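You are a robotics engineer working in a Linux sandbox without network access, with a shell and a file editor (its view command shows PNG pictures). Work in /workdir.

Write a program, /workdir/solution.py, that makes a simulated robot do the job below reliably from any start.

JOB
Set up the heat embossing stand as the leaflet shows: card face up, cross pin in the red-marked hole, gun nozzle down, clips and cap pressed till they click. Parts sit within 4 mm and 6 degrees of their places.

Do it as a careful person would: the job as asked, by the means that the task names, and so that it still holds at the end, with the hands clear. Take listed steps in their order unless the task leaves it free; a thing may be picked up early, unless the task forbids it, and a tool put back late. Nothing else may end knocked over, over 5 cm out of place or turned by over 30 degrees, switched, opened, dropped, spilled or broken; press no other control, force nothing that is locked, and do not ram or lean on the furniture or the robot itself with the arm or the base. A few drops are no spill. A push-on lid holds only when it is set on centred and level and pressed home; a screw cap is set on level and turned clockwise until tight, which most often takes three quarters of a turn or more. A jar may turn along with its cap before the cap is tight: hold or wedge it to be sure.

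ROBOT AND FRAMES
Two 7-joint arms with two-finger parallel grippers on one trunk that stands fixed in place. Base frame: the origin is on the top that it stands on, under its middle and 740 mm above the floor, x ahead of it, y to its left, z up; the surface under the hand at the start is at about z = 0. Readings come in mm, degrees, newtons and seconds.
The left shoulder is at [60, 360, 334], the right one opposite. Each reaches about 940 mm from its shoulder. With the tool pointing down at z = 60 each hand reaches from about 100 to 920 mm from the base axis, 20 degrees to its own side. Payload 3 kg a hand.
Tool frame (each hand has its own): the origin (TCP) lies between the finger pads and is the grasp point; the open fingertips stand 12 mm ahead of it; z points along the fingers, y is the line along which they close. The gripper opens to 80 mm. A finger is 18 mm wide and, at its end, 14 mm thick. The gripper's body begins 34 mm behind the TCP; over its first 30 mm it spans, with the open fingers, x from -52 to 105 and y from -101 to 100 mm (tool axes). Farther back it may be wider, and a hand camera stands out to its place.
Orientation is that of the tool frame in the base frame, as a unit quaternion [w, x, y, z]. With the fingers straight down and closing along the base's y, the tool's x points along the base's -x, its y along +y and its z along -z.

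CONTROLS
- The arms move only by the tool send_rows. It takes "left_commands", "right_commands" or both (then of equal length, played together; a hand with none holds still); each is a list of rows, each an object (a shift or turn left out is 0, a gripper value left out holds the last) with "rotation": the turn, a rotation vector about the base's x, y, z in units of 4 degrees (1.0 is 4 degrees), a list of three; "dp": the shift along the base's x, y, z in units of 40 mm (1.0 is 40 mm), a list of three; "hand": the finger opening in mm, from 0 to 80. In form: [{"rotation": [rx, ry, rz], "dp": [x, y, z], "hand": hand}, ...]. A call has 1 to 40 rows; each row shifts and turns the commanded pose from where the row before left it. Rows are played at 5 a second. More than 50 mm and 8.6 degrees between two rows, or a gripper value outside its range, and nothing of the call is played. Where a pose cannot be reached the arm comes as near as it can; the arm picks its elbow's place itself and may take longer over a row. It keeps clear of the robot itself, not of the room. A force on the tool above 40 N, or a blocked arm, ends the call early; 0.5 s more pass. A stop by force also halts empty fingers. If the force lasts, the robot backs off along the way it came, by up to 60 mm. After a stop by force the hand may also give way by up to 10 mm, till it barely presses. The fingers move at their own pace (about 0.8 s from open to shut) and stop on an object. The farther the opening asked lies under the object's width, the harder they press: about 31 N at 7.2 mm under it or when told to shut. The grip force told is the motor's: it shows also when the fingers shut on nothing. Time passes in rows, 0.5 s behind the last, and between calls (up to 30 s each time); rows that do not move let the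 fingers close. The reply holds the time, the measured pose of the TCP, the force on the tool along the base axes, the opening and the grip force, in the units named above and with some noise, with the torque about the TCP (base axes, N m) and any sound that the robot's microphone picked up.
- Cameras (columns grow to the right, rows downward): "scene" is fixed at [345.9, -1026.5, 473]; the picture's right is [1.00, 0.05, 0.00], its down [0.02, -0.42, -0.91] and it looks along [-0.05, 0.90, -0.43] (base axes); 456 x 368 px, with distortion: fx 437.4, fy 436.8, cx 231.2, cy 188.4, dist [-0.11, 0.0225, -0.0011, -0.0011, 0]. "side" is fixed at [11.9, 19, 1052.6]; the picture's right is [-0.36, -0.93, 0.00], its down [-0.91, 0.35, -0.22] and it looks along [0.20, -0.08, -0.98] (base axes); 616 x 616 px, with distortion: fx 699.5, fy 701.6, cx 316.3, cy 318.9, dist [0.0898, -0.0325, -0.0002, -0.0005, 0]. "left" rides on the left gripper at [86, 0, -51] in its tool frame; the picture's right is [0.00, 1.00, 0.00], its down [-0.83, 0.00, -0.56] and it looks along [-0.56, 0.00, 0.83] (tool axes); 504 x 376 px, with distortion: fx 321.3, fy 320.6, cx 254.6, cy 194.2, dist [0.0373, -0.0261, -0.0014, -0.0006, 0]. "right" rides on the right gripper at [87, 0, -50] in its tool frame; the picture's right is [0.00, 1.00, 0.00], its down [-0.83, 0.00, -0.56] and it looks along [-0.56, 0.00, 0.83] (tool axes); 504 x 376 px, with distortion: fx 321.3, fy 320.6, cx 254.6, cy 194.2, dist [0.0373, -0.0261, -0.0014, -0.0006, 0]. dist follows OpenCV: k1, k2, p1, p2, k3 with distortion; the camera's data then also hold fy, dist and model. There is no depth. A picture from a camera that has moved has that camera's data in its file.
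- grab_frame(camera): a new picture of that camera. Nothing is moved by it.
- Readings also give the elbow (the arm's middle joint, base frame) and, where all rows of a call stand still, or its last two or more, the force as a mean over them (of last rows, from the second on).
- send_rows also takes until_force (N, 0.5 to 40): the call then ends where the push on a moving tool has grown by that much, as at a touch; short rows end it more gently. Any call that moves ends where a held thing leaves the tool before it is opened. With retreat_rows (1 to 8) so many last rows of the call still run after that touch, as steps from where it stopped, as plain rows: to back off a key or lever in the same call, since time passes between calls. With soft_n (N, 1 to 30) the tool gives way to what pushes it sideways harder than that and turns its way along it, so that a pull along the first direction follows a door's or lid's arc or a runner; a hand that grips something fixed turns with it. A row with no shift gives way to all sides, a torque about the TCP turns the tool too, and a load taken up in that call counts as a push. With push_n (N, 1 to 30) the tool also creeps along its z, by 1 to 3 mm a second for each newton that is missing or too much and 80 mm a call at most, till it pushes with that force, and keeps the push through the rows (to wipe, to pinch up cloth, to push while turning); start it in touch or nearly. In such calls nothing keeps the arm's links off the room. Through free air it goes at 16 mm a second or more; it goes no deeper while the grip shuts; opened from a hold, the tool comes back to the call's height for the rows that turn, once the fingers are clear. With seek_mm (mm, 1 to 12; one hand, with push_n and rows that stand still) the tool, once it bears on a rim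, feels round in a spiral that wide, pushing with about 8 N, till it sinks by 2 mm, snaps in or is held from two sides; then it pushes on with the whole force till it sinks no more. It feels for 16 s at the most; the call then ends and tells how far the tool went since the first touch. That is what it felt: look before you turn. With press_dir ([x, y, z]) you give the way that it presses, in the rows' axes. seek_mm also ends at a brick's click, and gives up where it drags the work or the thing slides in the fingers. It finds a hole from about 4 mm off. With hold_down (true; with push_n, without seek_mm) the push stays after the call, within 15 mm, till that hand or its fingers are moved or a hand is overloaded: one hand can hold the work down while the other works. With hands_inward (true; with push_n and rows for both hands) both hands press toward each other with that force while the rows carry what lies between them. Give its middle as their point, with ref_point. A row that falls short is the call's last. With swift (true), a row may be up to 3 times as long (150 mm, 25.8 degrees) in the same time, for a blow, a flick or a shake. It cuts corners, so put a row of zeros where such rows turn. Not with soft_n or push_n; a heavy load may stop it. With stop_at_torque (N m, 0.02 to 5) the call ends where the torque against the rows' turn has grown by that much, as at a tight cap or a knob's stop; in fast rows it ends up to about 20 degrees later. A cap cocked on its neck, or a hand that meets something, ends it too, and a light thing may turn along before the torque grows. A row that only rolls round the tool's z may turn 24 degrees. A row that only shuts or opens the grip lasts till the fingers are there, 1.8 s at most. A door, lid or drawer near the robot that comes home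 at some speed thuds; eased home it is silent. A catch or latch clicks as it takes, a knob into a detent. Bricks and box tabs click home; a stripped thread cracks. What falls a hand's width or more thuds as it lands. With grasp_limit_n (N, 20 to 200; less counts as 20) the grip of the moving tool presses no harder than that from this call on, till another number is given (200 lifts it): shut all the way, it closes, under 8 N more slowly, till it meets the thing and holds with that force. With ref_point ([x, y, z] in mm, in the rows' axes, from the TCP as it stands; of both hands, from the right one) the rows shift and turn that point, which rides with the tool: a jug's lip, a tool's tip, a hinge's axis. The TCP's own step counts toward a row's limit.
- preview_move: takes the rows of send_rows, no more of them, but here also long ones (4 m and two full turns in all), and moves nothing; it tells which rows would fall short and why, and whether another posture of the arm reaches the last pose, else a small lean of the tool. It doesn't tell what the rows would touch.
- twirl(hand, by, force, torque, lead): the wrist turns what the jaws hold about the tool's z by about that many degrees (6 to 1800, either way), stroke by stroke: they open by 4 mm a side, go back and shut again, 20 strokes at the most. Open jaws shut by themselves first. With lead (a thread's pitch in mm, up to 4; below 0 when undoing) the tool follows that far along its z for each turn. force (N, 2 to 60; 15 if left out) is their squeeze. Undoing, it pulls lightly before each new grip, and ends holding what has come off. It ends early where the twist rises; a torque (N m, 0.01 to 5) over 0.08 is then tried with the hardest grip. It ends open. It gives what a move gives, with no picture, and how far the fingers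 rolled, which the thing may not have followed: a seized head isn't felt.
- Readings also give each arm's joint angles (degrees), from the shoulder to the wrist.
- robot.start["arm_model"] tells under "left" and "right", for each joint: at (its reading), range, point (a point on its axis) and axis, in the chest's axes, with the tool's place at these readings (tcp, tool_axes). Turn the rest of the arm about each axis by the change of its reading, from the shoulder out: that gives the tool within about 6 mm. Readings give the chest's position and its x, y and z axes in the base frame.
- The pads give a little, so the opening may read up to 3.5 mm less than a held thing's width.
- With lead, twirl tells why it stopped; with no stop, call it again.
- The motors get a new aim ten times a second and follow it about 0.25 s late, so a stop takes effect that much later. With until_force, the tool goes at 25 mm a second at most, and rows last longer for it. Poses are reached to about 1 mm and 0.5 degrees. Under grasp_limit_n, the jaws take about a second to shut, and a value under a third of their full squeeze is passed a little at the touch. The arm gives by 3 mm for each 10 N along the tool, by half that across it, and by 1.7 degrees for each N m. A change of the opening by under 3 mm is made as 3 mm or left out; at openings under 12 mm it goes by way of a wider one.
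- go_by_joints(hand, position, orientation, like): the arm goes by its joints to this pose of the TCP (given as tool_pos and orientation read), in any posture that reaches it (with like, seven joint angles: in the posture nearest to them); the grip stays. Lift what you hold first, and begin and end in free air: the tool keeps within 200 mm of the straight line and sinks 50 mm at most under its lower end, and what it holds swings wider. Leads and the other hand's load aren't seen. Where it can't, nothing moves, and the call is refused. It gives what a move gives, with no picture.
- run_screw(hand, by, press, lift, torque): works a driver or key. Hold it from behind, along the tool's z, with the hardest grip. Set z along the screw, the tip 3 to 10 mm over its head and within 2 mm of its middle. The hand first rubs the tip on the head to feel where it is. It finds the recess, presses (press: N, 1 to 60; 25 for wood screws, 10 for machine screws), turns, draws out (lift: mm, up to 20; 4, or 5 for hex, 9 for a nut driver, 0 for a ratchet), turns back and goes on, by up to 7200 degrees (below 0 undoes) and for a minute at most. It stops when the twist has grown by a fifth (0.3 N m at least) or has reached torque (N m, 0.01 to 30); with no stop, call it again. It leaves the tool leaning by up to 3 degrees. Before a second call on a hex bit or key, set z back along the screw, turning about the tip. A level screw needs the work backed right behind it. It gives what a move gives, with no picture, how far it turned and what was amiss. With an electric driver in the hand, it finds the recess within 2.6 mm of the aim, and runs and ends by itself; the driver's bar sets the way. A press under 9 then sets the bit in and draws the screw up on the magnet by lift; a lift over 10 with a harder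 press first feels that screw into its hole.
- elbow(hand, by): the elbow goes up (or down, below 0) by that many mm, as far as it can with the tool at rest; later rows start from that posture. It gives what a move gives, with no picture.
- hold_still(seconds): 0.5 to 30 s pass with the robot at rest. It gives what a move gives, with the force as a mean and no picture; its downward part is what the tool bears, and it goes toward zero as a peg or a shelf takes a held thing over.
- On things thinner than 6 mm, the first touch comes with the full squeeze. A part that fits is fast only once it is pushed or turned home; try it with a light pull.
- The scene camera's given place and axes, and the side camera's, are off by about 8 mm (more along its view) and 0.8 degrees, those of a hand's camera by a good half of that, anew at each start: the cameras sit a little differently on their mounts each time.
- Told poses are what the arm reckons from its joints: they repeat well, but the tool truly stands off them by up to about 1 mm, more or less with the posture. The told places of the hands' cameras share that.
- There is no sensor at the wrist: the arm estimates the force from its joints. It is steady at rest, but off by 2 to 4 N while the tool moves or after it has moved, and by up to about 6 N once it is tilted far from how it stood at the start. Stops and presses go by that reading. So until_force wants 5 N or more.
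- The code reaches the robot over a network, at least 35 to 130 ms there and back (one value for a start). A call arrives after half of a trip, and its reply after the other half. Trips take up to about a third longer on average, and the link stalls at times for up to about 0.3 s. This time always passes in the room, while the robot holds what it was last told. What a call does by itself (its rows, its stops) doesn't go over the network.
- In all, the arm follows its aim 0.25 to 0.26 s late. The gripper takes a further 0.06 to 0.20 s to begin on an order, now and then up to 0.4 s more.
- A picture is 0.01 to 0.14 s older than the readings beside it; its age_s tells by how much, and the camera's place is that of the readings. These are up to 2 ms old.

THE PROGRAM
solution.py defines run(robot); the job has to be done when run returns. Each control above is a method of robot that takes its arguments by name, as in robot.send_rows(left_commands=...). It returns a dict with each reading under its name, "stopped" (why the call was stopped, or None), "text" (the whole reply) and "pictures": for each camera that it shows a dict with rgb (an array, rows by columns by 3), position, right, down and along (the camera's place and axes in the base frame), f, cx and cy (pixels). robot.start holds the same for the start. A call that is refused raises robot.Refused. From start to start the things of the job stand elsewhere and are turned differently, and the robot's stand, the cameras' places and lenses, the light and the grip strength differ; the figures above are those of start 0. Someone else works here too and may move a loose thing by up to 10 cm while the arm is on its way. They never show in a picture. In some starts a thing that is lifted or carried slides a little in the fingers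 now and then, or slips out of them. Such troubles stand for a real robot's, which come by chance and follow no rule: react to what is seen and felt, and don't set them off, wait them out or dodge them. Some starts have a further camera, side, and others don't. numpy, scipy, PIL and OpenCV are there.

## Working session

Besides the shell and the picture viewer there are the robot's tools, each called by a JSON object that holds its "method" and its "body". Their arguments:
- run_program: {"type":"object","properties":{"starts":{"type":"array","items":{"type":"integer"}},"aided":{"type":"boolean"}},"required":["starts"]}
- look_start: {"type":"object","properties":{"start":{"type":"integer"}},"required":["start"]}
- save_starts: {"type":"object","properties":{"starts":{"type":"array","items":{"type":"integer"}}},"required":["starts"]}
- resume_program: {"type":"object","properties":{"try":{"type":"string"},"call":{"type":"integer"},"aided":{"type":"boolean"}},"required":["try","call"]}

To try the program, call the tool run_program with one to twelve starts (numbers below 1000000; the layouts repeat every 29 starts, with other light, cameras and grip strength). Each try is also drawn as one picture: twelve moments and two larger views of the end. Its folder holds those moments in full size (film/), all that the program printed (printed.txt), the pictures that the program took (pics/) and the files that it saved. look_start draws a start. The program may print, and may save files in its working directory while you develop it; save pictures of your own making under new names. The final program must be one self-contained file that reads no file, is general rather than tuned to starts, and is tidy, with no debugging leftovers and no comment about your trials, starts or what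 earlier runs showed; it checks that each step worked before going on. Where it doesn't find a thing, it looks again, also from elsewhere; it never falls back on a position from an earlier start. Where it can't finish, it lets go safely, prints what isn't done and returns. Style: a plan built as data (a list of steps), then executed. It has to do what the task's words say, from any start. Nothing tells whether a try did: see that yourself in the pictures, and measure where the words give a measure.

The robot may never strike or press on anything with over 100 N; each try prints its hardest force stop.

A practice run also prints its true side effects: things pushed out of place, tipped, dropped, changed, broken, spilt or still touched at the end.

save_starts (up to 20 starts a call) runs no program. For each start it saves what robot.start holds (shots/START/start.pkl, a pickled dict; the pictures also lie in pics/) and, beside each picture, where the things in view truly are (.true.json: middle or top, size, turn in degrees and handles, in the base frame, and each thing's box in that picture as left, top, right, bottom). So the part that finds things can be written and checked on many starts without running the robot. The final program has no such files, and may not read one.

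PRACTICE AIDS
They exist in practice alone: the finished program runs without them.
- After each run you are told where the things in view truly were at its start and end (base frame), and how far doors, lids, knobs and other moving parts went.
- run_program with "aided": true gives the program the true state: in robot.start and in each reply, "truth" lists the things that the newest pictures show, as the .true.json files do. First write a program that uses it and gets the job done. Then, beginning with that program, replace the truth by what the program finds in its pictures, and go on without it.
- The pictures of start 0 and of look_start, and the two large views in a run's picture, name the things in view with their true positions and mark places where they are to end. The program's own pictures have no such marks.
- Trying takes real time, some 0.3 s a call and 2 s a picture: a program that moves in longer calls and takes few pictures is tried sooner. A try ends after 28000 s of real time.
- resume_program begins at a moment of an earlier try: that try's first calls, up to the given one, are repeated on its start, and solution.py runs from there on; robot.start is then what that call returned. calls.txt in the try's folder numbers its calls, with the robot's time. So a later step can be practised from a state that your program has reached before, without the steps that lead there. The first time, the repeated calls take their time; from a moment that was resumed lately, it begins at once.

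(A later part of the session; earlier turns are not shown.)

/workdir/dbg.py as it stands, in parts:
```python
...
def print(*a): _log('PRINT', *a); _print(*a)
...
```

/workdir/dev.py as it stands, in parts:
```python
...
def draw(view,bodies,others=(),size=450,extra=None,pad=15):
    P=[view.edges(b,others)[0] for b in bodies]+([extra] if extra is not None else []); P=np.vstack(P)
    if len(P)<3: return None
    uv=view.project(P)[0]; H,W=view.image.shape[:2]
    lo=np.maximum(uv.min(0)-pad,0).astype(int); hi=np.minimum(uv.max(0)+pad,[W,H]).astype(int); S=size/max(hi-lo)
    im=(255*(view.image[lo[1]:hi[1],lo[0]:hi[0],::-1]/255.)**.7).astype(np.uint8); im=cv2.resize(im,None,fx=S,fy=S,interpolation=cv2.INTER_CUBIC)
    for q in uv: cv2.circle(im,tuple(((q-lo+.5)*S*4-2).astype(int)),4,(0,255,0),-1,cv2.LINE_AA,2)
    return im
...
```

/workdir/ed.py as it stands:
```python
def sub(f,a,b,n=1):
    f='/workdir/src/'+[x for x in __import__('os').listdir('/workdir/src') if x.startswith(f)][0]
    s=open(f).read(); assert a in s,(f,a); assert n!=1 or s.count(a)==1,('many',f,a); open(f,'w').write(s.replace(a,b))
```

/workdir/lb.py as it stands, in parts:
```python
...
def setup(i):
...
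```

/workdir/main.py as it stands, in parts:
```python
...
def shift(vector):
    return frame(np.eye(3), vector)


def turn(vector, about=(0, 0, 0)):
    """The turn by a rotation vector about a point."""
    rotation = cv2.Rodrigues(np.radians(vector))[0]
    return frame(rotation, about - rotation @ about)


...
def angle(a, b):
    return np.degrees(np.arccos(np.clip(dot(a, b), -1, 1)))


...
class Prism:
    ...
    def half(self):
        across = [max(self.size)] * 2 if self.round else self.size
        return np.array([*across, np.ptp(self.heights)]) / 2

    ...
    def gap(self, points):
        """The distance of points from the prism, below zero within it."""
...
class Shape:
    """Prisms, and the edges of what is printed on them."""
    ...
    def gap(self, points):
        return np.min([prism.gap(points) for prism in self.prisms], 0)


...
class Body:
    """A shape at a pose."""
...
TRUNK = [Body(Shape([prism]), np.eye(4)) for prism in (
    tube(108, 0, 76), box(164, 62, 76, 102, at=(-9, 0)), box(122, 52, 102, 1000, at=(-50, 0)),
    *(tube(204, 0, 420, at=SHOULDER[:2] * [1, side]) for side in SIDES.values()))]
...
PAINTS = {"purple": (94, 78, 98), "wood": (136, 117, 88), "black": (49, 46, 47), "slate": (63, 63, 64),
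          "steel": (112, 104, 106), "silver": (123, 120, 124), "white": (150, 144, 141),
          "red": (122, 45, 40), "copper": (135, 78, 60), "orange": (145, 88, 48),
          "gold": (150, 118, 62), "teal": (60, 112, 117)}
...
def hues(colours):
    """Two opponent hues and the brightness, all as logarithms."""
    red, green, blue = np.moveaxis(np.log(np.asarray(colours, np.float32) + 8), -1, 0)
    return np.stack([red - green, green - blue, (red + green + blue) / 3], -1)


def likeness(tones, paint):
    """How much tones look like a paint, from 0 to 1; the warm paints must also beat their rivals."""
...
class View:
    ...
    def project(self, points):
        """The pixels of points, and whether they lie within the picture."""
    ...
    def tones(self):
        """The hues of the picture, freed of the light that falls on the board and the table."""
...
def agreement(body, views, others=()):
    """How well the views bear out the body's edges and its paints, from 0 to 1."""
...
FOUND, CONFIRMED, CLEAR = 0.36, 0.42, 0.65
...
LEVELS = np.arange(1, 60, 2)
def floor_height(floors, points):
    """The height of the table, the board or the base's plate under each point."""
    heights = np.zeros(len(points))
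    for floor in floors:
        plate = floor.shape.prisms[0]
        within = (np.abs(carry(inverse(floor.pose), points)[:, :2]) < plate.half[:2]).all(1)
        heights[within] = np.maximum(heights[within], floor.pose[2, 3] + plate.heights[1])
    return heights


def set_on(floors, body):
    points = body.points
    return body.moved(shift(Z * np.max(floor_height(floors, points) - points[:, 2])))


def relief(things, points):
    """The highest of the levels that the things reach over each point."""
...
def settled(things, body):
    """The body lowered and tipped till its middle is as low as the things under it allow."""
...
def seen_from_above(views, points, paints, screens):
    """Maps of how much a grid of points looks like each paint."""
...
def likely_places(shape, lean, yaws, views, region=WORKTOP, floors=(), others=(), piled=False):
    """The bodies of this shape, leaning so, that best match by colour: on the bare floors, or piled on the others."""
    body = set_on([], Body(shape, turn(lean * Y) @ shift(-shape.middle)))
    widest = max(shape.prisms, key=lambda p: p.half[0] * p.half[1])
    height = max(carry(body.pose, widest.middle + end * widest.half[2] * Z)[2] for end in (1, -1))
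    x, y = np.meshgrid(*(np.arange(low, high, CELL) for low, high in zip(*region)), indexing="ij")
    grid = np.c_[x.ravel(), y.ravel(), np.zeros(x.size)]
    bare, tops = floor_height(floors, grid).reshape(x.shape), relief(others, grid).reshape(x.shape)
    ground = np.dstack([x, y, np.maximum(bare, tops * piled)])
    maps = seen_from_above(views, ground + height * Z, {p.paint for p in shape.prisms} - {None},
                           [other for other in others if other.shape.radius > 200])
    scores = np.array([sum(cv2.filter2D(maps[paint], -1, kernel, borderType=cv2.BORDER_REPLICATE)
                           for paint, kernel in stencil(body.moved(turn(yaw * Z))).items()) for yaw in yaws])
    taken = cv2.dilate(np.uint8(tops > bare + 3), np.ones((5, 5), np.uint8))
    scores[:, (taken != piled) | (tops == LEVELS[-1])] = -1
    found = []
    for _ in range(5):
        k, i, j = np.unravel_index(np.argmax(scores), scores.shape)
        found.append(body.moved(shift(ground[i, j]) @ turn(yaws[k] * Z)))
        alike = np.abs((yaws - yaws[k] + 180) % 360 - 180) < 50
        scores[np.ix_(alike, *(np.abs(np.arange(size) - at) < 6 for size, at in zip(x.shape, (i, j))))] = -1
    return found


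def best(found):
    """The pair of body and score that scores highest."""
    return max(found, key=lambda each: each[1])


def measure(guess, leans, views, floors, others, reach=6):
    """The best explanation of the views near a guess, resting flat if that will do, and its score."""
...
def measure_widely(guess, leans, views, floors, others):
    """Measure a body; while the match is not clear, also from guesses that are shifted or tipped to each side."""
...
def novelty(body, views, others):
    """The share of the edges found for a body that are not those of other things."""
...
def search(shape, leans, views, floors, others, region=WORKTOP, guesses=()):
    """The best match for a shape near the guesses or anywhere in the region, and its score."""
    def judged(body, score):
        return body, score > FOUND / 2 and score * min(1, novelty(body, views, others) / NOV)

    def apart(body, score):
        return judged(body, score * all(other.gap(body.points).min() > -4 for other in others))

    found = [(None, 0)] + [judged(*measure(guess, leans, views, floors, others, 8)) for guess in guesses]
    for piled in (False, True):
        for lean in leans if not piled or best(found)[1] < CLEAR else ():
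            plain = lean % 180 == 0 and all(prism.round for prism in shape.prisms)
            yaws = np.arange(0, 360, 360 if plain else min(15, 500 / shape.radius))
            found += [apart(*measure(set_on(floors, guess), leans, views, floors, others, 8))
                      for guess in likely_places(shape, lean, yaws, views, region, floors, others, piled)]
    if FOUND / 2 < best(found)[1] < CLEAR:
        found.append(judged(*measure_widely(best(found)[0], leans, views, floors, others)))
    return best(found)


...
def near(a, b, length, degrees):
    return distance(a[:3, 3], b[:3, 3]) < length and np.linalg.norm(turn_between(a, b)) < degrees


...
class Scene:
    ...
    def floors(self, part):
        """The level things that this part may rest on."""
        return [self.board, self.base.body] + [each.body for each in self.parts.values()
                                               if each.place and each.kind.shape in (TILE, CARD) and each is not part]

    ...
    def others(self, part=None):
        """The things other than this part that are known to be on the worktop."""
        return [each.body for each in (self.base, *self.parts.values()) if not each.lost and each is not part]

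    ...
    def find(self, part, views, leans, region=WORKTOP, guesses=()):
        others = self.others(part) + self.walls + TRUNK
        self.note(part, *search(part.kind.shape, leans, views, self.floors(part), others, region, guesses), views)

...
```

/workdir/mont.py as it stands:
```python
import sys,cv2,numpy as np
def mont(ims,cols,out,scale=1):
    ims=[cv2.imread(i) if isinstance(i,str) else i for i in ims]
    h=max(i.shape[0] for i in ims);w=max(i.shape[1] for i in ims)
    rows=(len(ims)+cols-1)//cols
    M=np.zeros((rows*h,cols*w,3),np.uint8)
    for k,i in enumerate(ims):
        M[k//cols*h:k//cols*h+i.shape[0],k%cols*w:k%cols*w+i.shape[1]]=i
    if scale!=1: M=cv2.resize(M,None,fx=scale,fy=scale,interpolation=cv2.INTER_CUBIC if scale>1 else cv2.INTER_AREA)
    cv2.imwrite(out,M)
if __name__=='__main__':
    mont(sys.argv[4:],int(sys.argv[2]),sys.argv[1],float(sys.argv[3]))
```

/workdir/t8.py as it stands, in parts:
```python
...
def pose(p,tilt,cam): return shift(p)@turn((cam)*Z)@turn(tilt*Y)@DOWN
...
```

```bash
cd /workdir; cat > t40.py <<'EOF'
from lb import *
i=int(sys.argv[1]); c,sc,part,views,spot,guesses=setup(i); T=c['truth']; print(T, spot)
fl,ot=sc.floors(part),sc.others(part)+sc.walls+TRUNK
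sh=part.kind.shape
yw=lambda b:np.degrees(np.arctan2(b.pose[1,0],b.pose[0,0]))
def show(b,s): print('  ',b.middle-T['centre'],'lean %.0f yaw %.0f score %.2f nov %.2f gap %.1f'%(angle(b.pose[:3,2],Z),yw(b),s,novelty(b,views,ot),min(o.gap(b.points).min() for o in ot)))
res=[]
for piled in (False,True):
  for lean in part.kind.lies:
    print('piled',piled,lean)
    yaws=np.arange(0,360,min(15,500/sh.radius))
    for g in likely_places(sh,lean,yaws,views,(spot[:2]-160,spot[:2]+160),fl,ot,piled):
        print((g.middle-T['centre']).round(),round(yw(g)),end=''); r=measure(set_on(fl,g),part.kind.lies,views,fl,ot,8); show(*r); res.append(r)
g=set_on(fl,Body(sh,shift(T['centre'])@turn((T['yaw']+90)*Z)@turn((90 if T['tilt']>60 else 0)*Y)@shift(-sh.middle)))
s=settled(fl+ot,g); print('truth guess'); show(s,agreement(s,views,ot)); r=measure(g,part.kind.lies,views,fl,ot,8); show(*r)
mont([x for b in (s,r[0],best(res)[0]) for v in views if (x:=draw(v,[b],ot,400,pad=30)) is not None],3,'v/s.png')
EOF
python3 t40.py 81
```

```text
{'name': 'powdered card', 'centre': [373.0, -31.0, 24.0], 'size': [80.0, 54.0, 3.0], 'yaw': -50.0, 'tilt': 17, 'foot_top_z': [9.0, 38.0]} [393.97 -70.87  19.89]
piled False 0
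[ 92. -83.   0.] -91   [ 93.44 -80.8   11.29] lean 0 yaw -90 score 0.30 nov 0.21 gap 3.3
[ 92. -83.   0.] 93   [ 93.44 -80.8   11.27] lean 0 yaw 90 score 0.30 nov 0.21 gap 3.3
[104. -95.   0.] 0   [103.62 -94.33   0.38] lean 0 yaw -0 score 0.33 nov 0.07 gap -3.0
[107. -95.   0.] 176   [110.35 -94.36   0.38] lean 0 yaw 180 score 0.28 nov 0.40 gap -3.0
[  95. -110.    0.] 93   [  95.77 -116.15    8.08] lean 0 yaw 90 score 0.27 nov 0.22 gap -10.7
piled True 0
[  95. -119.   28.] -80   [  95.83 -119.44    8.08] lean 0 yaw -90 score 0.26 nov 0.24 gap -10.7
[  95. -119.   28.] 104   [  96.54 -120.32    8.08] lean 0 yaw 93 score 0.24 nov 0.35 gap -10.7
[  95. -137.   28.] 93   [  95.8  -142.61    8.08] lean 0 yaw 90 score 0.28 nov 0.28 gap -10.7
[  95. -137.   28.] -80   [  95.8  -142.61    8.08] lean 0 yaw -90 score 0.28 nov 0.28 gap -10.7
[  95. -155.    0.] -101   [  95.77 -142.73    8.08] lean 0 yaw -90 score 0.28 nov 0.28 gap -10.7
truth guess
   [ 0.   -0.    1.84] lean 19 yaw 36 score 0.53 nov 0.71 gap 0.4
   [-1.33  0.37  0.21] lean 18 yaw 38 score 0.71 nov 0.74 gap 0.4
```

View /workdir/v/s.png

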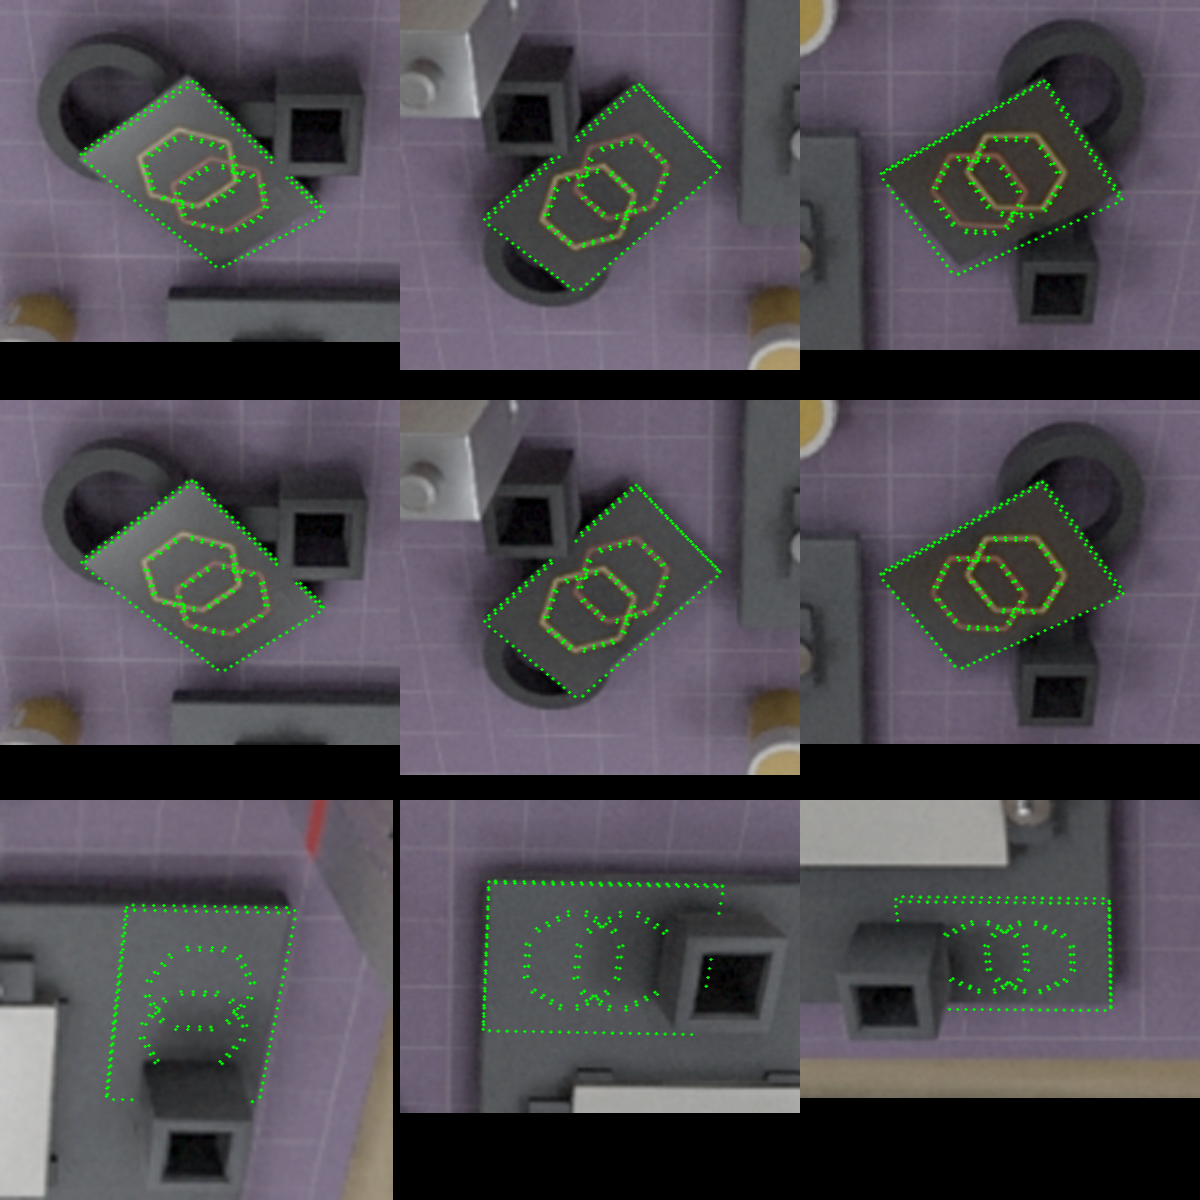

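```bash
cd /workdir; cat > e53.py <<'EOF'
from ed import sub
sub('d','''                           [other for other in others if other.shape.radius > 200])
''','''                           [other for other in others if other.shape.radius > 200])
    for paint, image in maps.items():
        twins = [Body(Shape([prism]), other.pose) for other in others for prism in other.shape.prisms
                 if prism.paint and likeness(hues(PAINTS[prism.paint]), paint) > 0.5]
        image[cv2.dilate(relief(twins, grid).reshape(x.shape), None) > 0] *= 0.4
''')
sub('d','''            yaws = np.arange(0, 360, 360 if plain else min(15, 500 / shape.radius))
''','''            yaws = np.arange(0, 360 if shape.prisms[1:] else 180, 360 if plain else min(15, 500 / shape.radius))
''')
EOF
python3 e53.py; python3 - <<'EOF'
from dev import *
for a in PAINTS: print(a,[b for b in PAINTS if likeness(hues(PAINTS[b]),a)>.5])
EOF
python3 t40.py 81 | head -30;  python3 t40.py 87 | head -30
```

```text
purple ['purple']
wood ['wood']
black ['black', 'slate']
slate ['black', 'slate', 'steel', 'silver']
steel ['slate', 'steel', 'silver', 'white']
silver ['slate', 'steel', 'silver', 'white']
white ['steel', 'silver', 'white']
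red ['red']
copper ['copper']
orange ['orange', 'gold']
gold ['orange', 'gold']
teal ['teal']
{'name': 'powdered card', 'centre': [373.0, -31.0, 24.0], 'size': [80.0, 54.0, 3.0], 'yaw': -50.0, 'tilt': 17, 'foot_top_z': [9.0, 38.0]} [393.97 -70.87  19.89]
piled False 0
[ 14.  -5. -14.] 135   [ 17.33  -0.92 -13.5 ] lean 0 yaw 127 score 0.39 nov 0.91 gap -3.0
[ 14.  -8. -14.] -60   [ 16.69  -1.38 -13.5 ] lean 0 yaw -52 score 0.37 nov 0.89 gap -3.0
[ -1.  -5. -14.] 52   [-1.43  0.48 -0.24] lean 17 yaw 38 score 0.71 nov 0.73 gap -0.1
[ -1.  -5. -14.] -132   [-1.43  0.48 -0.16] lean 17 yaw -142 score 0.71 nov 0.73 gap 0.0
[ -4. -14. -14.] -70   [  0.6  -12.34 -13.5 ] lean 0 yaw -56 score 0.31 nov 0.92 gap -3.0
piled True 0
[ 20.   4. -14.] -49   [ 19.     0.08 -13.5 ] lean 0 yaw -53 score 0.39 nov 0.89 gap -3.0
[ 20.   4. -14.] 135   [ 19.07   0.28 -13.5 ] lean 0 yaw 127 score 0.39 nov 0.88 gap -3.0
[-10.   1. -14.] -132   [-1.33  0.34 -0.25] lean 18 yaw -142 score 0.71 nov 0.73 gap 0.2
[-10.   1. -14.] 52   [-1.47  0.31 -0.21] lean 18 yaw 38 score 0.71 nov 0.74 gap 0.2
[ 20.   4. -14.] 10   [ 16.63  -0.95 -13.5 ] lean 0 yaw -6 score 0.31 nov 0.93 gap -3.0
truth guess
   [ 0.   -0.    1.84] lean 19 yaw 36 score 0.53 nov 0.71 gap 0.4
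   [-1.33  0.37  0.21] lean 18 yaw 38 score 0.71 nov 0.74 gap 0.4
{'name': 'white tile', 'centre': [644.0, 243.0, 4.0], 'size': [88.0, 56.0, 8.0], 'yaw': -159.0, 'tilt': 0, 'foot_top_z': [0.0, 8.0]} [577.52  64.21   8.  ]
piled False 0
[-13. -21.   0.] 143   [-10.63 -18.28  13.9 ] lean 16 yaw 134 score 0.14 nov 0.97 gap 58.0
[-13. -21.   0.] -35   [-16.53 -19.97  12.08] lean 15 yaw -44 score 0.12 nov 0.98 gap 56.2
[ -1. -21.   0.] 76   [ 0.22 -5.28  0.  ] lean 0 yaw 103 score 0.34 nov 0.98 gap 52.8
[ -4. -21.   0.] -111   [ -4.   -20.32   7.14] lean 0 yaw -111 score 0.12 nov 0.98 gap 55.6
[ -7. -21.   0.] 19   [ -9.56 -21.12   0.  ] lean 0 yaw 21 score 0.36 nov 1.00 gap 53.4
piled True 0
[ -55. -339.   37.] 163   [ -55.5  -337.     46.88] lean 26 yaw 165 score 0.36 nov 0.95 gap -20.2
[ -55. -336.   37.] -16   [ -57.34 -331.91   51.72] lean 0 yaw -17 score 0.33 nov 0.99 gap -24.5
[ -55. -180.   37.] 163   [ -59.23 -179.49   55.04] lean 30 yaw 164 score 0.22 nov 1.00 gap -7.4
[ -55. -180.   37.] -16   [ -49.76 -175.8     4.03] lean 5 yaw -27 score 0.23 nov 0.92 gap -31.7
[ -55. -321.   37.] 163   [ -58.26 -323.34   50.48] lean 0 yaw 164 score 0.34 nov 0.98 gap -23.5
truth guess
   [0. 0. 0.] lean 0 yaw -69 score 0.64 nov 0.98 gap 51.6
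   [-0.63 -0.36 -0.  ] lean 0 yaw -69 score 0.74 nov 0.98 gap 52.2
```

View /workdir/v/s.png

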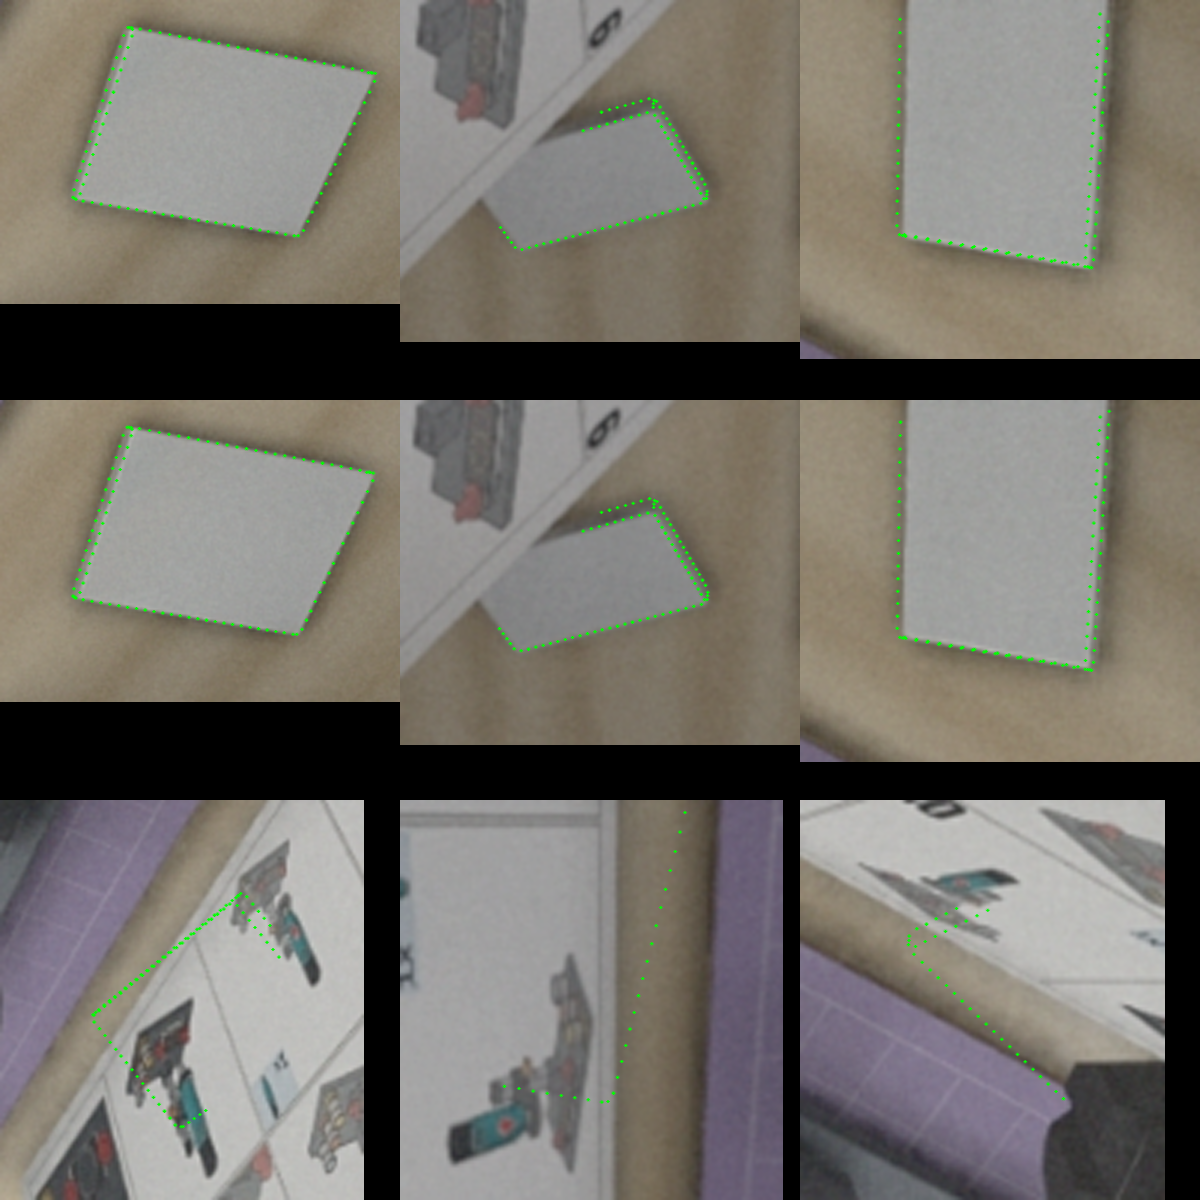

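```bash
cd /workdir; export OMP_NUM_THREADS=1 OPENBLAS_NUM_THREADS=1; n=0; for d in runs/0{22,30,37,39,41,43,47,49,50}_start*; do [ -f $d/log.txt ] && ! grep -q "forced drop\|PRINT drops" $d/log.txt && { grep -h "PRINT" $d/log.txt | sed 's/.*PRINT //' | sort -u; echo RUN; }; done | sort | uniq -c | sort -rn | head -40; time python3 lb.py
```

```text
     82 RUN
     60 The stand is set up.
      7 Trying again, as the copper pot has left the fingers.
      6 Trying again, as the gold pot is not where it was.
      5 Trying again, as the tile has left the fingers.
      5 Trying again, as the silver pot has left the fingers.
      5 Trying again, as the card has left the fingers.
      4 Trying again, as the left arm was stopped on its way.
      4 Trying again, as the gun is not where it was.
      4 Trying again, as the card is not where it was.
      3 Stopping, as the gun could not be brought to its place.
      3 Stopping, as the card could not be brought to its place.
      3 Not done: lay the card face up on the tile; press the first clip on its stud; press the second clip on its stud; stand the gold pot in its ring; stand the copper pot in its ring; stand the silver pot in its ring; stand the column in its socket; push the pin through the red-marked hole; lower the holder down the column onto the pin; press the cap on the column; hang the gun nozzle down in the holder's ring
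      3 Not done: hang the gun nozzle down in the holder's ring
      2 Trying again, as the gun was not found.
      2 Trying again, as the gun is held up 6 mm short of its place.
      2 Trying again, as the gold pot has left the fingers.
      2 Trying again, as the first clip is not where it was.
      2 Trying again, as the fingers shut to 0 mm, which does not fit the card.
      2 Trying again, as the column has left the fingers.
      2 Trying again, as no grip on the tile leaves the hand enough room.
      2 Trying again, as no grip on the card leaves the hand enough room.
      2 Stopping, as the tile could not be brought to its place.
      2 Stopping, as the pin could not be brought to its place.
      2 Not done: lay the tile in its seat; lay the card face up on the tile; press the first clip on its stud; press the second clip on its stud; stand the gold pot in its ring; stand the copper pot in its ring; stand the silver pot in its ring; stand the column in its socket; push the pin through the red-marked hole; lower the holder down the column onto the pin; press the cap on the column; hang the gun nozzle down in the holder's ring
      1 Trying again, as the tile is not where it was.
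      1 Trying again, as the silver pot is not where it was.
      1 Trying again, as the silver pot is held up 3 mm short of its place.
      1 Trying again, as the second clip has left the fingers.
      1 Trying again, as the right arm was stopped on its way.
      1 Trying again, as the left hand has no free path.
      1 Trying again, as the left arm fell short.
      1 Trying again, as the hand touched something on its way to the tile.
      1 Trying again, as the hand touched something on its way to the card.
      1 Trying again, as the hand touched something on its way to the cap.
      1 Trying again, as the copper pot is not where it was.
      1 Trying again, as the copper pot has slid too far in the fingers.
      1 Trying again, as the card was not found.
      1 Trying again, as the card is held up 6 mm short of its place.
      1 Trying again, as the cap is not where it was.
6 037_start23 gold pot ok score 0.51 e[-1.6  1.7  2.2] lean 0/0 18s
10 037_start27 card ok score 0.60 e[ 0.8  0.1 -1.1] lean 0/0 8s
13 040_start0 copper pot ok score 0.58 e[ 1.4 -1.6 -0.4] lean 0/0 16s
16 040_start1 copper pot ok score 0.50 e[ 0.4  0.  -0.2] lean 180/180 16s
18 040_start12 first clip FALSE score 0.53 e[-10.    0.1 -11.4] lean 135/42 20s
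24 040_start3 pin ok score 0.58 e[ 0.3 -0.6 -0. ] lean 90/91 11s
40 042_start10 holder MISS score 0.35 e[-0.3  4.5 -7. ] lean 0/90 15s
41 042_start10 holder away score 0.07 e[  40.8 -232.6   25.5] lean 0/90 11s
42 042_start14 holder MISS score 0.27 e[-14.2  34.5   4. ] lean 0/12 20s
43 042_start14 holder FALSE score 0.43 e[-21.5 -62.4   4.3] lean 10/12 21s
45 042_start15 holder MISS score 0.10 e[  27.3 -106.  -114.5] lean 0/33 14s
46 042_start15 holder MISS score 0.09 e[   6.4    0.9 -107.3] lean 0/33 14s
50 042_start6 cap FALSE score 0.72 e[-0.5 -0.3  0.9] lean 98/84 4s
60 042_start9 cap FALSE score 0.41 e[ 165.8 -131.   -72.5] lean 106/3 17s
61 042_start9 cap FALSE score 0.55 e[ 158.8 -253.8 -119. ] lean 99/3 12s
67 047_start107 copper pot MISS score 0.32 e[ 0.9 -0.7  1.8] lean 0/88 14s
82 050_start128 card away score 0.34 e[ 215.4 -284.1   24.4] lean 0/17 9s
87 050_start132 tile FALSE score 0.45 e[ -66.8 -181.3    6.7] lean 11/0 7s
{'ok': 76, 'away': 2, 'MISS': 5, 'FALSE': 6} mean cpu 8.1
real	6m9.991s
user	12m10.319s
sys	0m1.236s
```

```bash
cd /workdir; cat > t41.py <<'EOF'
from lb import *
ims=[]
for i in map(int,sys.argv[1:]):
    c,sc,part,views,spot,guesses=setup(i); T=c['truth']; got={}
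    sc.note=lambda p,b,s,v:got.update(b=b,s=s)
    sc.find(part,views,part.kind.lies,(spot[:2]-160,spot[:2]+160),guesses)
    ot=sc.others(part)+sc.walls+TRUNK; b=got['b']
    print(i,T,b.middle-T['centre'],got['s'],[round(agreement(b,[v],ot),2) for v in views],novelty(b,views,ot))
    for v in views:
        x=draw(v,[b],ot,330,pad=20); ims.append(x if x is not None else np.zeros((330,330,3),np.uint8))
mont(ims,6,'v/s.png')
EOF
python3 t41.py 18 67 16 6 13 43
```

```text
18 {'name': 'red clip', 'centre': [412.0, -218.0, 47.0], 'size': [34.0, 34.0, 18.0], 'yaw': 154.0, 'tilt': 42, 'foot_top_z': [26.0, 68.0]} [-10.03   0.07 -11.35] 0.5302279619760452 [np.float64(0.54), np.float64(0.43), np.float64(0.67)] 0.5654423490734468
67 {'name': 'copper powder pot', 'centre': [52.0, -46.0, 17.0], 'size': [34.0, 34.0, 38.0], 'yaw': -75.0, 'tilt': 88, 'foot_top_z': [-8.0, 42.0]} [ 0.94 -0.67  1.8 ] 0.32295558612730835 [np.float64(0.27), np.float64(0.24), np.float64(0.39)] 0.8797352238139813
16 {'name': 'copper powder pot', 'centre': [310.0, -186.0, 28.0], 'size': [34.0, 34.0, 38.0], 'yaw': -92.0, 'tilt': 180, 'foot_top_z': [9.0, 47.0]} [ 0.42  0.05 -0.2 ] 0.49507760937597506 [np.float64(0.39), np.float64(0.33), np.float64(0.64)] 1.0
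6 {'name': 'gold powder pot', 'centre': [203.0, -116.0, 19.0], 'size': [34.0, 34.0, 38.0], 'yaw': -149.0, 'tilt': 0, 'foot_top_z': [0.0, 38.0]} [-1.63  1.68  2.25] 0.5116077642131829 [np.float64(0.34), np.float64(0.86), np.float64(0.42)] 1.0
13 {'name': 'copper powder pot', 'centre': [380.0, -286.0, 42.0], 'size': [34.0, 34.0, 38.0], 'yaw': -110.0, 'tilt': 0, 'foot_top_z': [23.0, 61.0]} [ 1.38 -1.58 -0.41] 0.5830101118963857 [np.float64(0.84), np.float64(0.71), np.float64(0.78)] 0.4038948631235149
43 {'name': 'holder arm', 'centre': [448.0, -103.0, 46.0], 'size': [54.0, 118.0, 32.0], 'yaw': -23.0, 'tilt': 12, 'foot_top_z': [21.0, 72.0]} [-21.51 -62.41   4.3 ] 0.42625859120767634 [np.float64(0.57), np.float64(0.39), np.float64(0.39)] 0.5491622613608781
```

View /workdir/v/s.png

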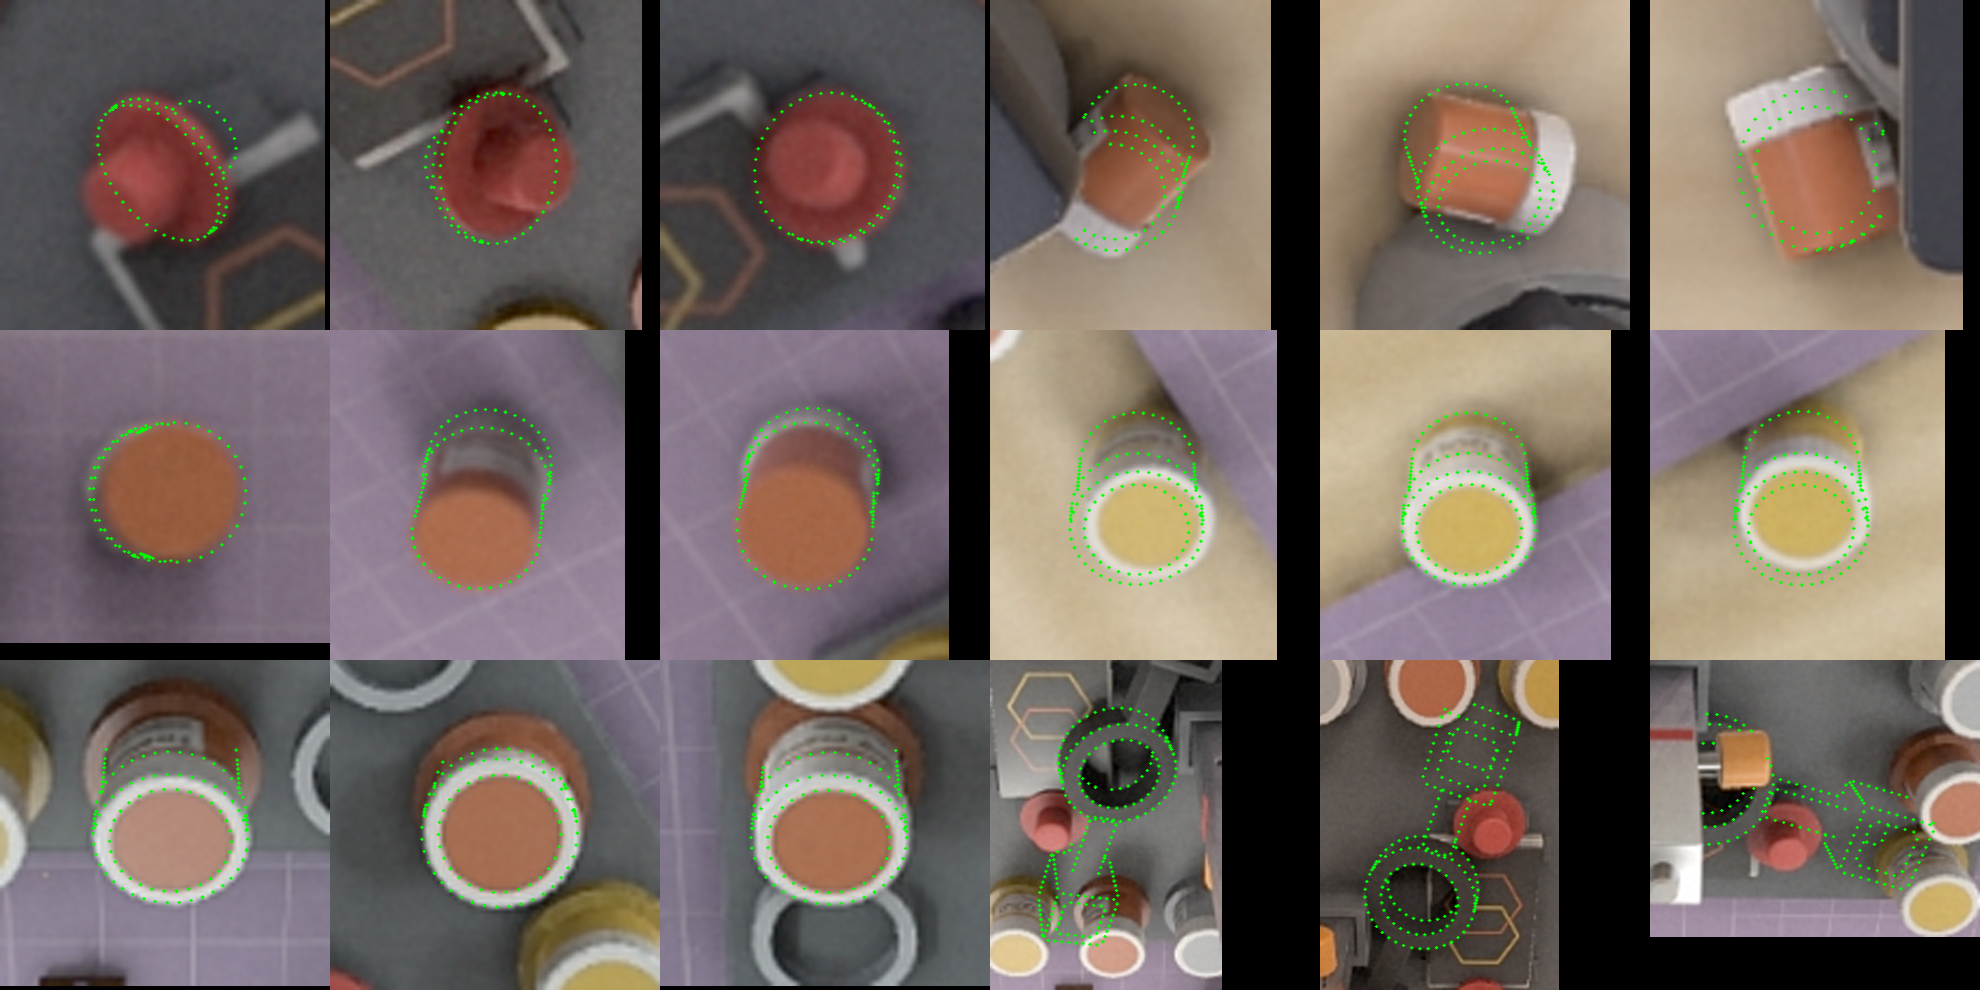

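```bash
cd /workdir; export OMP_NUM_THREADS=1 OPENBLAS_NUM_THREADS=1; python3 t40.py 67 | cut -c1-150; python3 - <<'EOF'
from lb import *
c,sc,part,views,spot,guesses=setup(67)
ims=[]
for v in views:
    ims.append(np.uint8(v.image[:,:,::-1])); ims.append(np.uint8(255*np.dstack([likeness(v.tones,p) for p in ('white','gold','copper')])))
    p=v.project(np.array(c['truth']['centre']))[0].astype(int); print(v.image[p[1],p[0]],v.tones[p[1],p[0]],hues(PAINTS['copper']),v.mount.cast)
mont(ims,2,'v/s.png')
EOF
```

```text
{'name': 'copper powder pot', 'centre': [52.0, -46.0, 17.0], 'size': [34.0, 34.0, 38.0], 'yaw': -75.0, 'tilt': 88, 'foot_top_z': [-8.0, 42.0]} [145.79
piled False 0
[ 3. -1.  2.] 0   [ 0.94 -0.67  1.8 ] lean 0 yaw -0 score 0.32 nov 0.88 gap -0.4
[ 3. -1.  2.] 60   [ 0.71 -0.76  1.8 ] lean 0 yaw 60 score 0.29 nov 0.89 gap -0.6
[ 3. -1.  2.] 120   [ 0.94 -0.67  1.8 ] lean 0 yaw 120 score 0.32 nov 0.88 gap -0.5
[ 3. -1.  2.] 180   [ 0.71 -0.76  1.8 ] lean 0 yaw 180 score 0.29 nov 0.89 gap -0.6
[ 3. -1.  2.] -120   [ 0.94 -0.67  1.8 ] lean 0 yaw -120 score 0.32 nov 0.88 gap -0.4
piled False 88
[-3. -4. -0.] -165   [-1.74 -1.55 -0.2 ] lean 88 yaw -168 score 0.81 nov 0.92 gap -7.9
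[-0. -7. -0.] -105   [-1.67 -2.1  -0.2 ] lean 88 yaw -103 score 0.34 nov 0.94 gap -8.5
[-0. -1. -0.] 135   [ 1.38  2.81 -0.2 ] lean 88 yaw 128 score 0.34 nov 0.86 gap -6.8
[ 6. -1. -0.] 75   [ 5.12  0.33 27.89] lean 52 yaw 123 score 0.20 nov 0.80 gap -2.5
[ 9. -1. -0.] 15   [ 2.43  4.22 24.82] lean 88 yaw 102 score 0.13 nov 0.86 gap -9.2
piled False 180
[ 3. -4.  2.] 180   [ 2.   -0.31  2.9 ] lean 175 yaw -180 score 0.17 nov 0.88 gap 0.1
[ 3. -4.  2.] -120   [ 2.42 -1.54  1.8 ] lean 180 yaw -120 score 0.17 nov 0.86 gap 1.3
[ 3. -4.  2.] -60   [ 2.31 -1.21  1.8 ] lean 180 yaw -60 score 0.15 nov 0.85 gap 1.2
[ 3. -4.  2.] 0   [ 1.88 -0.4   2.92] lean 175 yaw 0 score 0.18 nov 0.90 gap 0.1
[ 3. -4.  2.] 60   [ 1.96 -0.34  2.91] lean 175 yaw 60 score 0.16 nov 0.89 gap 0.1
piled True 0
[-3.  5.  2.] 0   [5.   0.72 1.8 ] lean 0 yaw -0 score 0.30 nov 0.83 gap 2.0
[-3.  5.  2.] 60   [0.89 0.54 3.56] lean 7 yaw 60 score 0.31 nov 0.83 gap -3.5
[-3.  5.  2.] 120   [3.53 1.35 4.77] lean 12 yaw 119 score 0.31 nov 0.89 gap -3.2
[-3.  5.  2.] 180   [0.89 0.54 3.56] lean 7 yaw -180 score 0.30 nov 0.83 gap -3.6
[-3.  5.  2.] -120   [3.53 1.35 4.77] lean 12 yaw -120 score 0.29 nov 0.89 gap -3.1
piled True 88
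[-6.  2. -0.] -165   [-1.74 -1.54 -0.2 ] lean 88 yaw -165 score 0.81 nov 0.92 gap -7.9
[-3.  5. -0.] 135   [-0.55  4.38  2.21] lean 89 yaw 153 score 0.34 nov 0.77 gap -11.1
[-9. -1. -0.] -105   [-5.49  2.69 -0.2 ] lean 88 yaw -138 score 0.30 nov 0.95 gap -6.9
[-3.  5. -0.] 75   [-2.31  5.71  0.54] lean 91 yaw -98 score 0.19 nov 0.87 gap -13.4
[-3.  5. -0.] 0   [-2.71 10.23 48.15] lean 88 yaw 92 score 0.21 nov 0.94 gap -16.8
piled True 180
[-6.  2.  2.] 180   [-4.18 10.65 53.04] lean 145 yaw -177 score 0.31 nov 0.87 gap -15.4
[-6.  2.  2.] -120   [-4.02 10.52 53.26] lean 145 yaw -126 score 0.30 nov 0.86 gap -15.6
[-6.  2.  2.] -60   [-4.21  8.94 47.69] lean 151 yaw -62 score 0.24 nov 0.80 gap -17.4
[-6.  2.  2.] 0   [-4.43 10.49 52.18] lean 147 yaw 3 score 0.24 nov 0.86 gap -16.1
[-6.  2.  2.] 60   [-4.02 10.67 53.32] lean 145 yaw 53 score 0.31 nov 0.90 gap -14.4
truth guess
   [ 0.    0.   46.51] lean 109 yaw 135 score 0.09 nov 0.73 gap -6.1
   [-0.4   5.06 42.69] lean 96 yaw 123 score 0.23 nov 0.90 gap -9.7
[102.  48.  29.] [0.65 0.47 4.16] [0.51 0.23 4.55] [ 0.   -0.03  0.06]
[165.  90.  65.] [0.53 0.32 4.63] [0.51 0.23 4.55] [ 0.   -0.03  0.06]
[148.  73.  46.] [0.63 0.44 4.38] [0.51 0.23 4.55] [ 0.   -0.03  0.06]
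```

View /workdir/v/s.png

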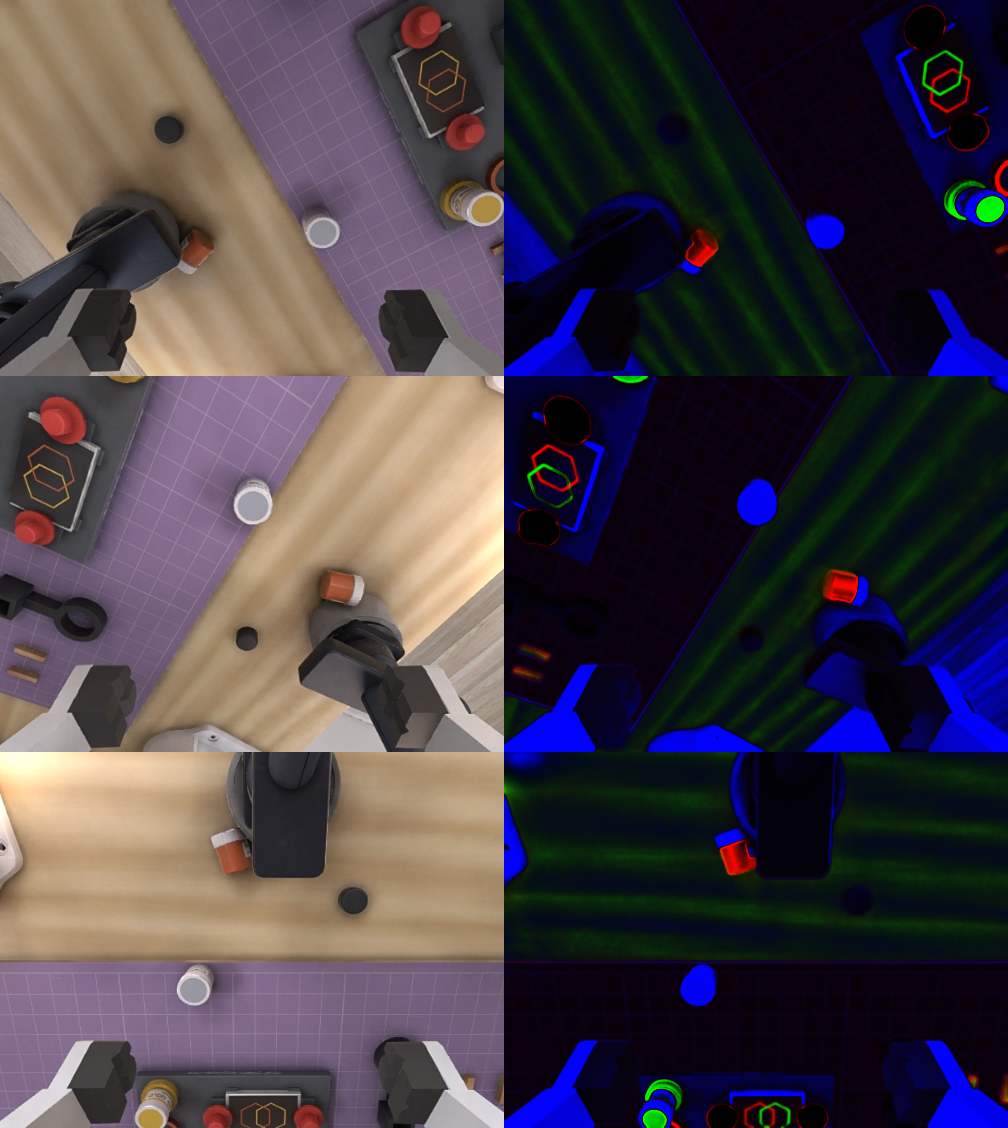

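```bash
cd /workdir; cat > e54.py <<'EOF'
from ed import sub
sub('d','''        return judged(body, score * all(other.gap(body.points).min() > -4 for other in others))
''','''        depth = -min([0] + [other.gap(body.points).min() for other in others])
        return judged(body, score * np.interp(depth, (4, 16), (1, 0)))
''')
sub('d','''    maps = seen_from_above(views, ground + height * Z, {p.paint for p in shape.prisms} - {None},
                           [other for other in others if other.shape.radius > 200])
''','''    screens = [other for other in others if other.shape.radius > 200]
    maps = seen_from_above(views, ground + height * Z, {p.paint for p in shape.prisms} - {None}, screens)
''')
sub('d','''    scores[:, (taken != piled) | (tops == LEVELS[-1])] = -1
''','''    scores[:, (taken != piled) | (relief(screens, grid).reshape(x.shape) > 0)] = -1
''')
sub('d','''< plate.half[:2]).all(1)''','''< plate.half[:2] - 2.5).all(1)''')
sub('d','''    if FOUND / 2 < best(found)[1] < CLEAR:
        found.append(judged(*measure_widely(best(found)[0], leans, views, floors, others)))
    return best(found)
''','''    tried = []
    for body, score in sorted(found, key=lambda each: -each[1]):
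        fresh = score > FOUND / 2 and not any(near(body.pose, each.pose, 6, 25) for each in tried)
        if fresh and len(tried) < 3 and best(found)[1] < CLEAR:
            tried.append(body)
            found.append(judged(*measure_widely(body, leans, views, floors, others)))
    return best(found)
''')
EOF
python3 e54.py; export OMP_NUM_THREADS=1 OPENBLAS_NUM_THREADS=1; time python3 lb.py
```

```text
multiprocessing.pool.RemoteTraceback: 
"""
Traceback (most recent call last):
  File "/workdir/lb.py", line 24, in one
    sc.find(part,views,part.kind.lies,(spot[:2]-160,spot[:2]+160),guesses)
    ~~~~~~~^^^^^^^^^^^^^^^^^^^^^^^^^^^^^^^^^^^^^^^^^^^^^^^^^^^^^^^^^^^^^^^
  File "/workdir/main.py", line 1330, in find
    self.note(part, *search(part.kind.shape, leans, views, self.floors(part), others, region, guesses), views)
                     ~~~~~~^^^^^^^^^^^^^^^^^^^^^^^^^^^^^^^^^^^^^^^^^^^^^^^^^^^^^^^^^^^^^^^^^^^^^^^^^^^
  File "/workdir/main.py", line 978, in search
    for body, score in sorted(found, key=lambda each: -each[1]):
                       ~~~~~~^^^^^^^^^^^^^^^^^^^^^^^^^^^^^^^^^^
  File "/workdir/main.py", line 978, in <lambda>
    for body, score in sorted(found, key=lambda each: -each[1]):
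                                                      ^^^^^^^^
TypeError: The numpy boolean negative, the `-` operator, is not supported, use the `~` operator or the logical_not function instead.
"""

The above exception was the direct cause of the following exception:

Traceback (most recent call last):
  File "/workdir/lb.py", line 31, in <module>
    with Pool(2) as p: R=p.map(one,ids,1)
                         ~~~~~^^^^^^^^^^^
TypeError: The numpy boolean negative, the `-` operator, is not supported, use the `~` operator or the logical_not function instead.

real	5m35.623s
user	10m59.512s
sys	0m1.418s
```

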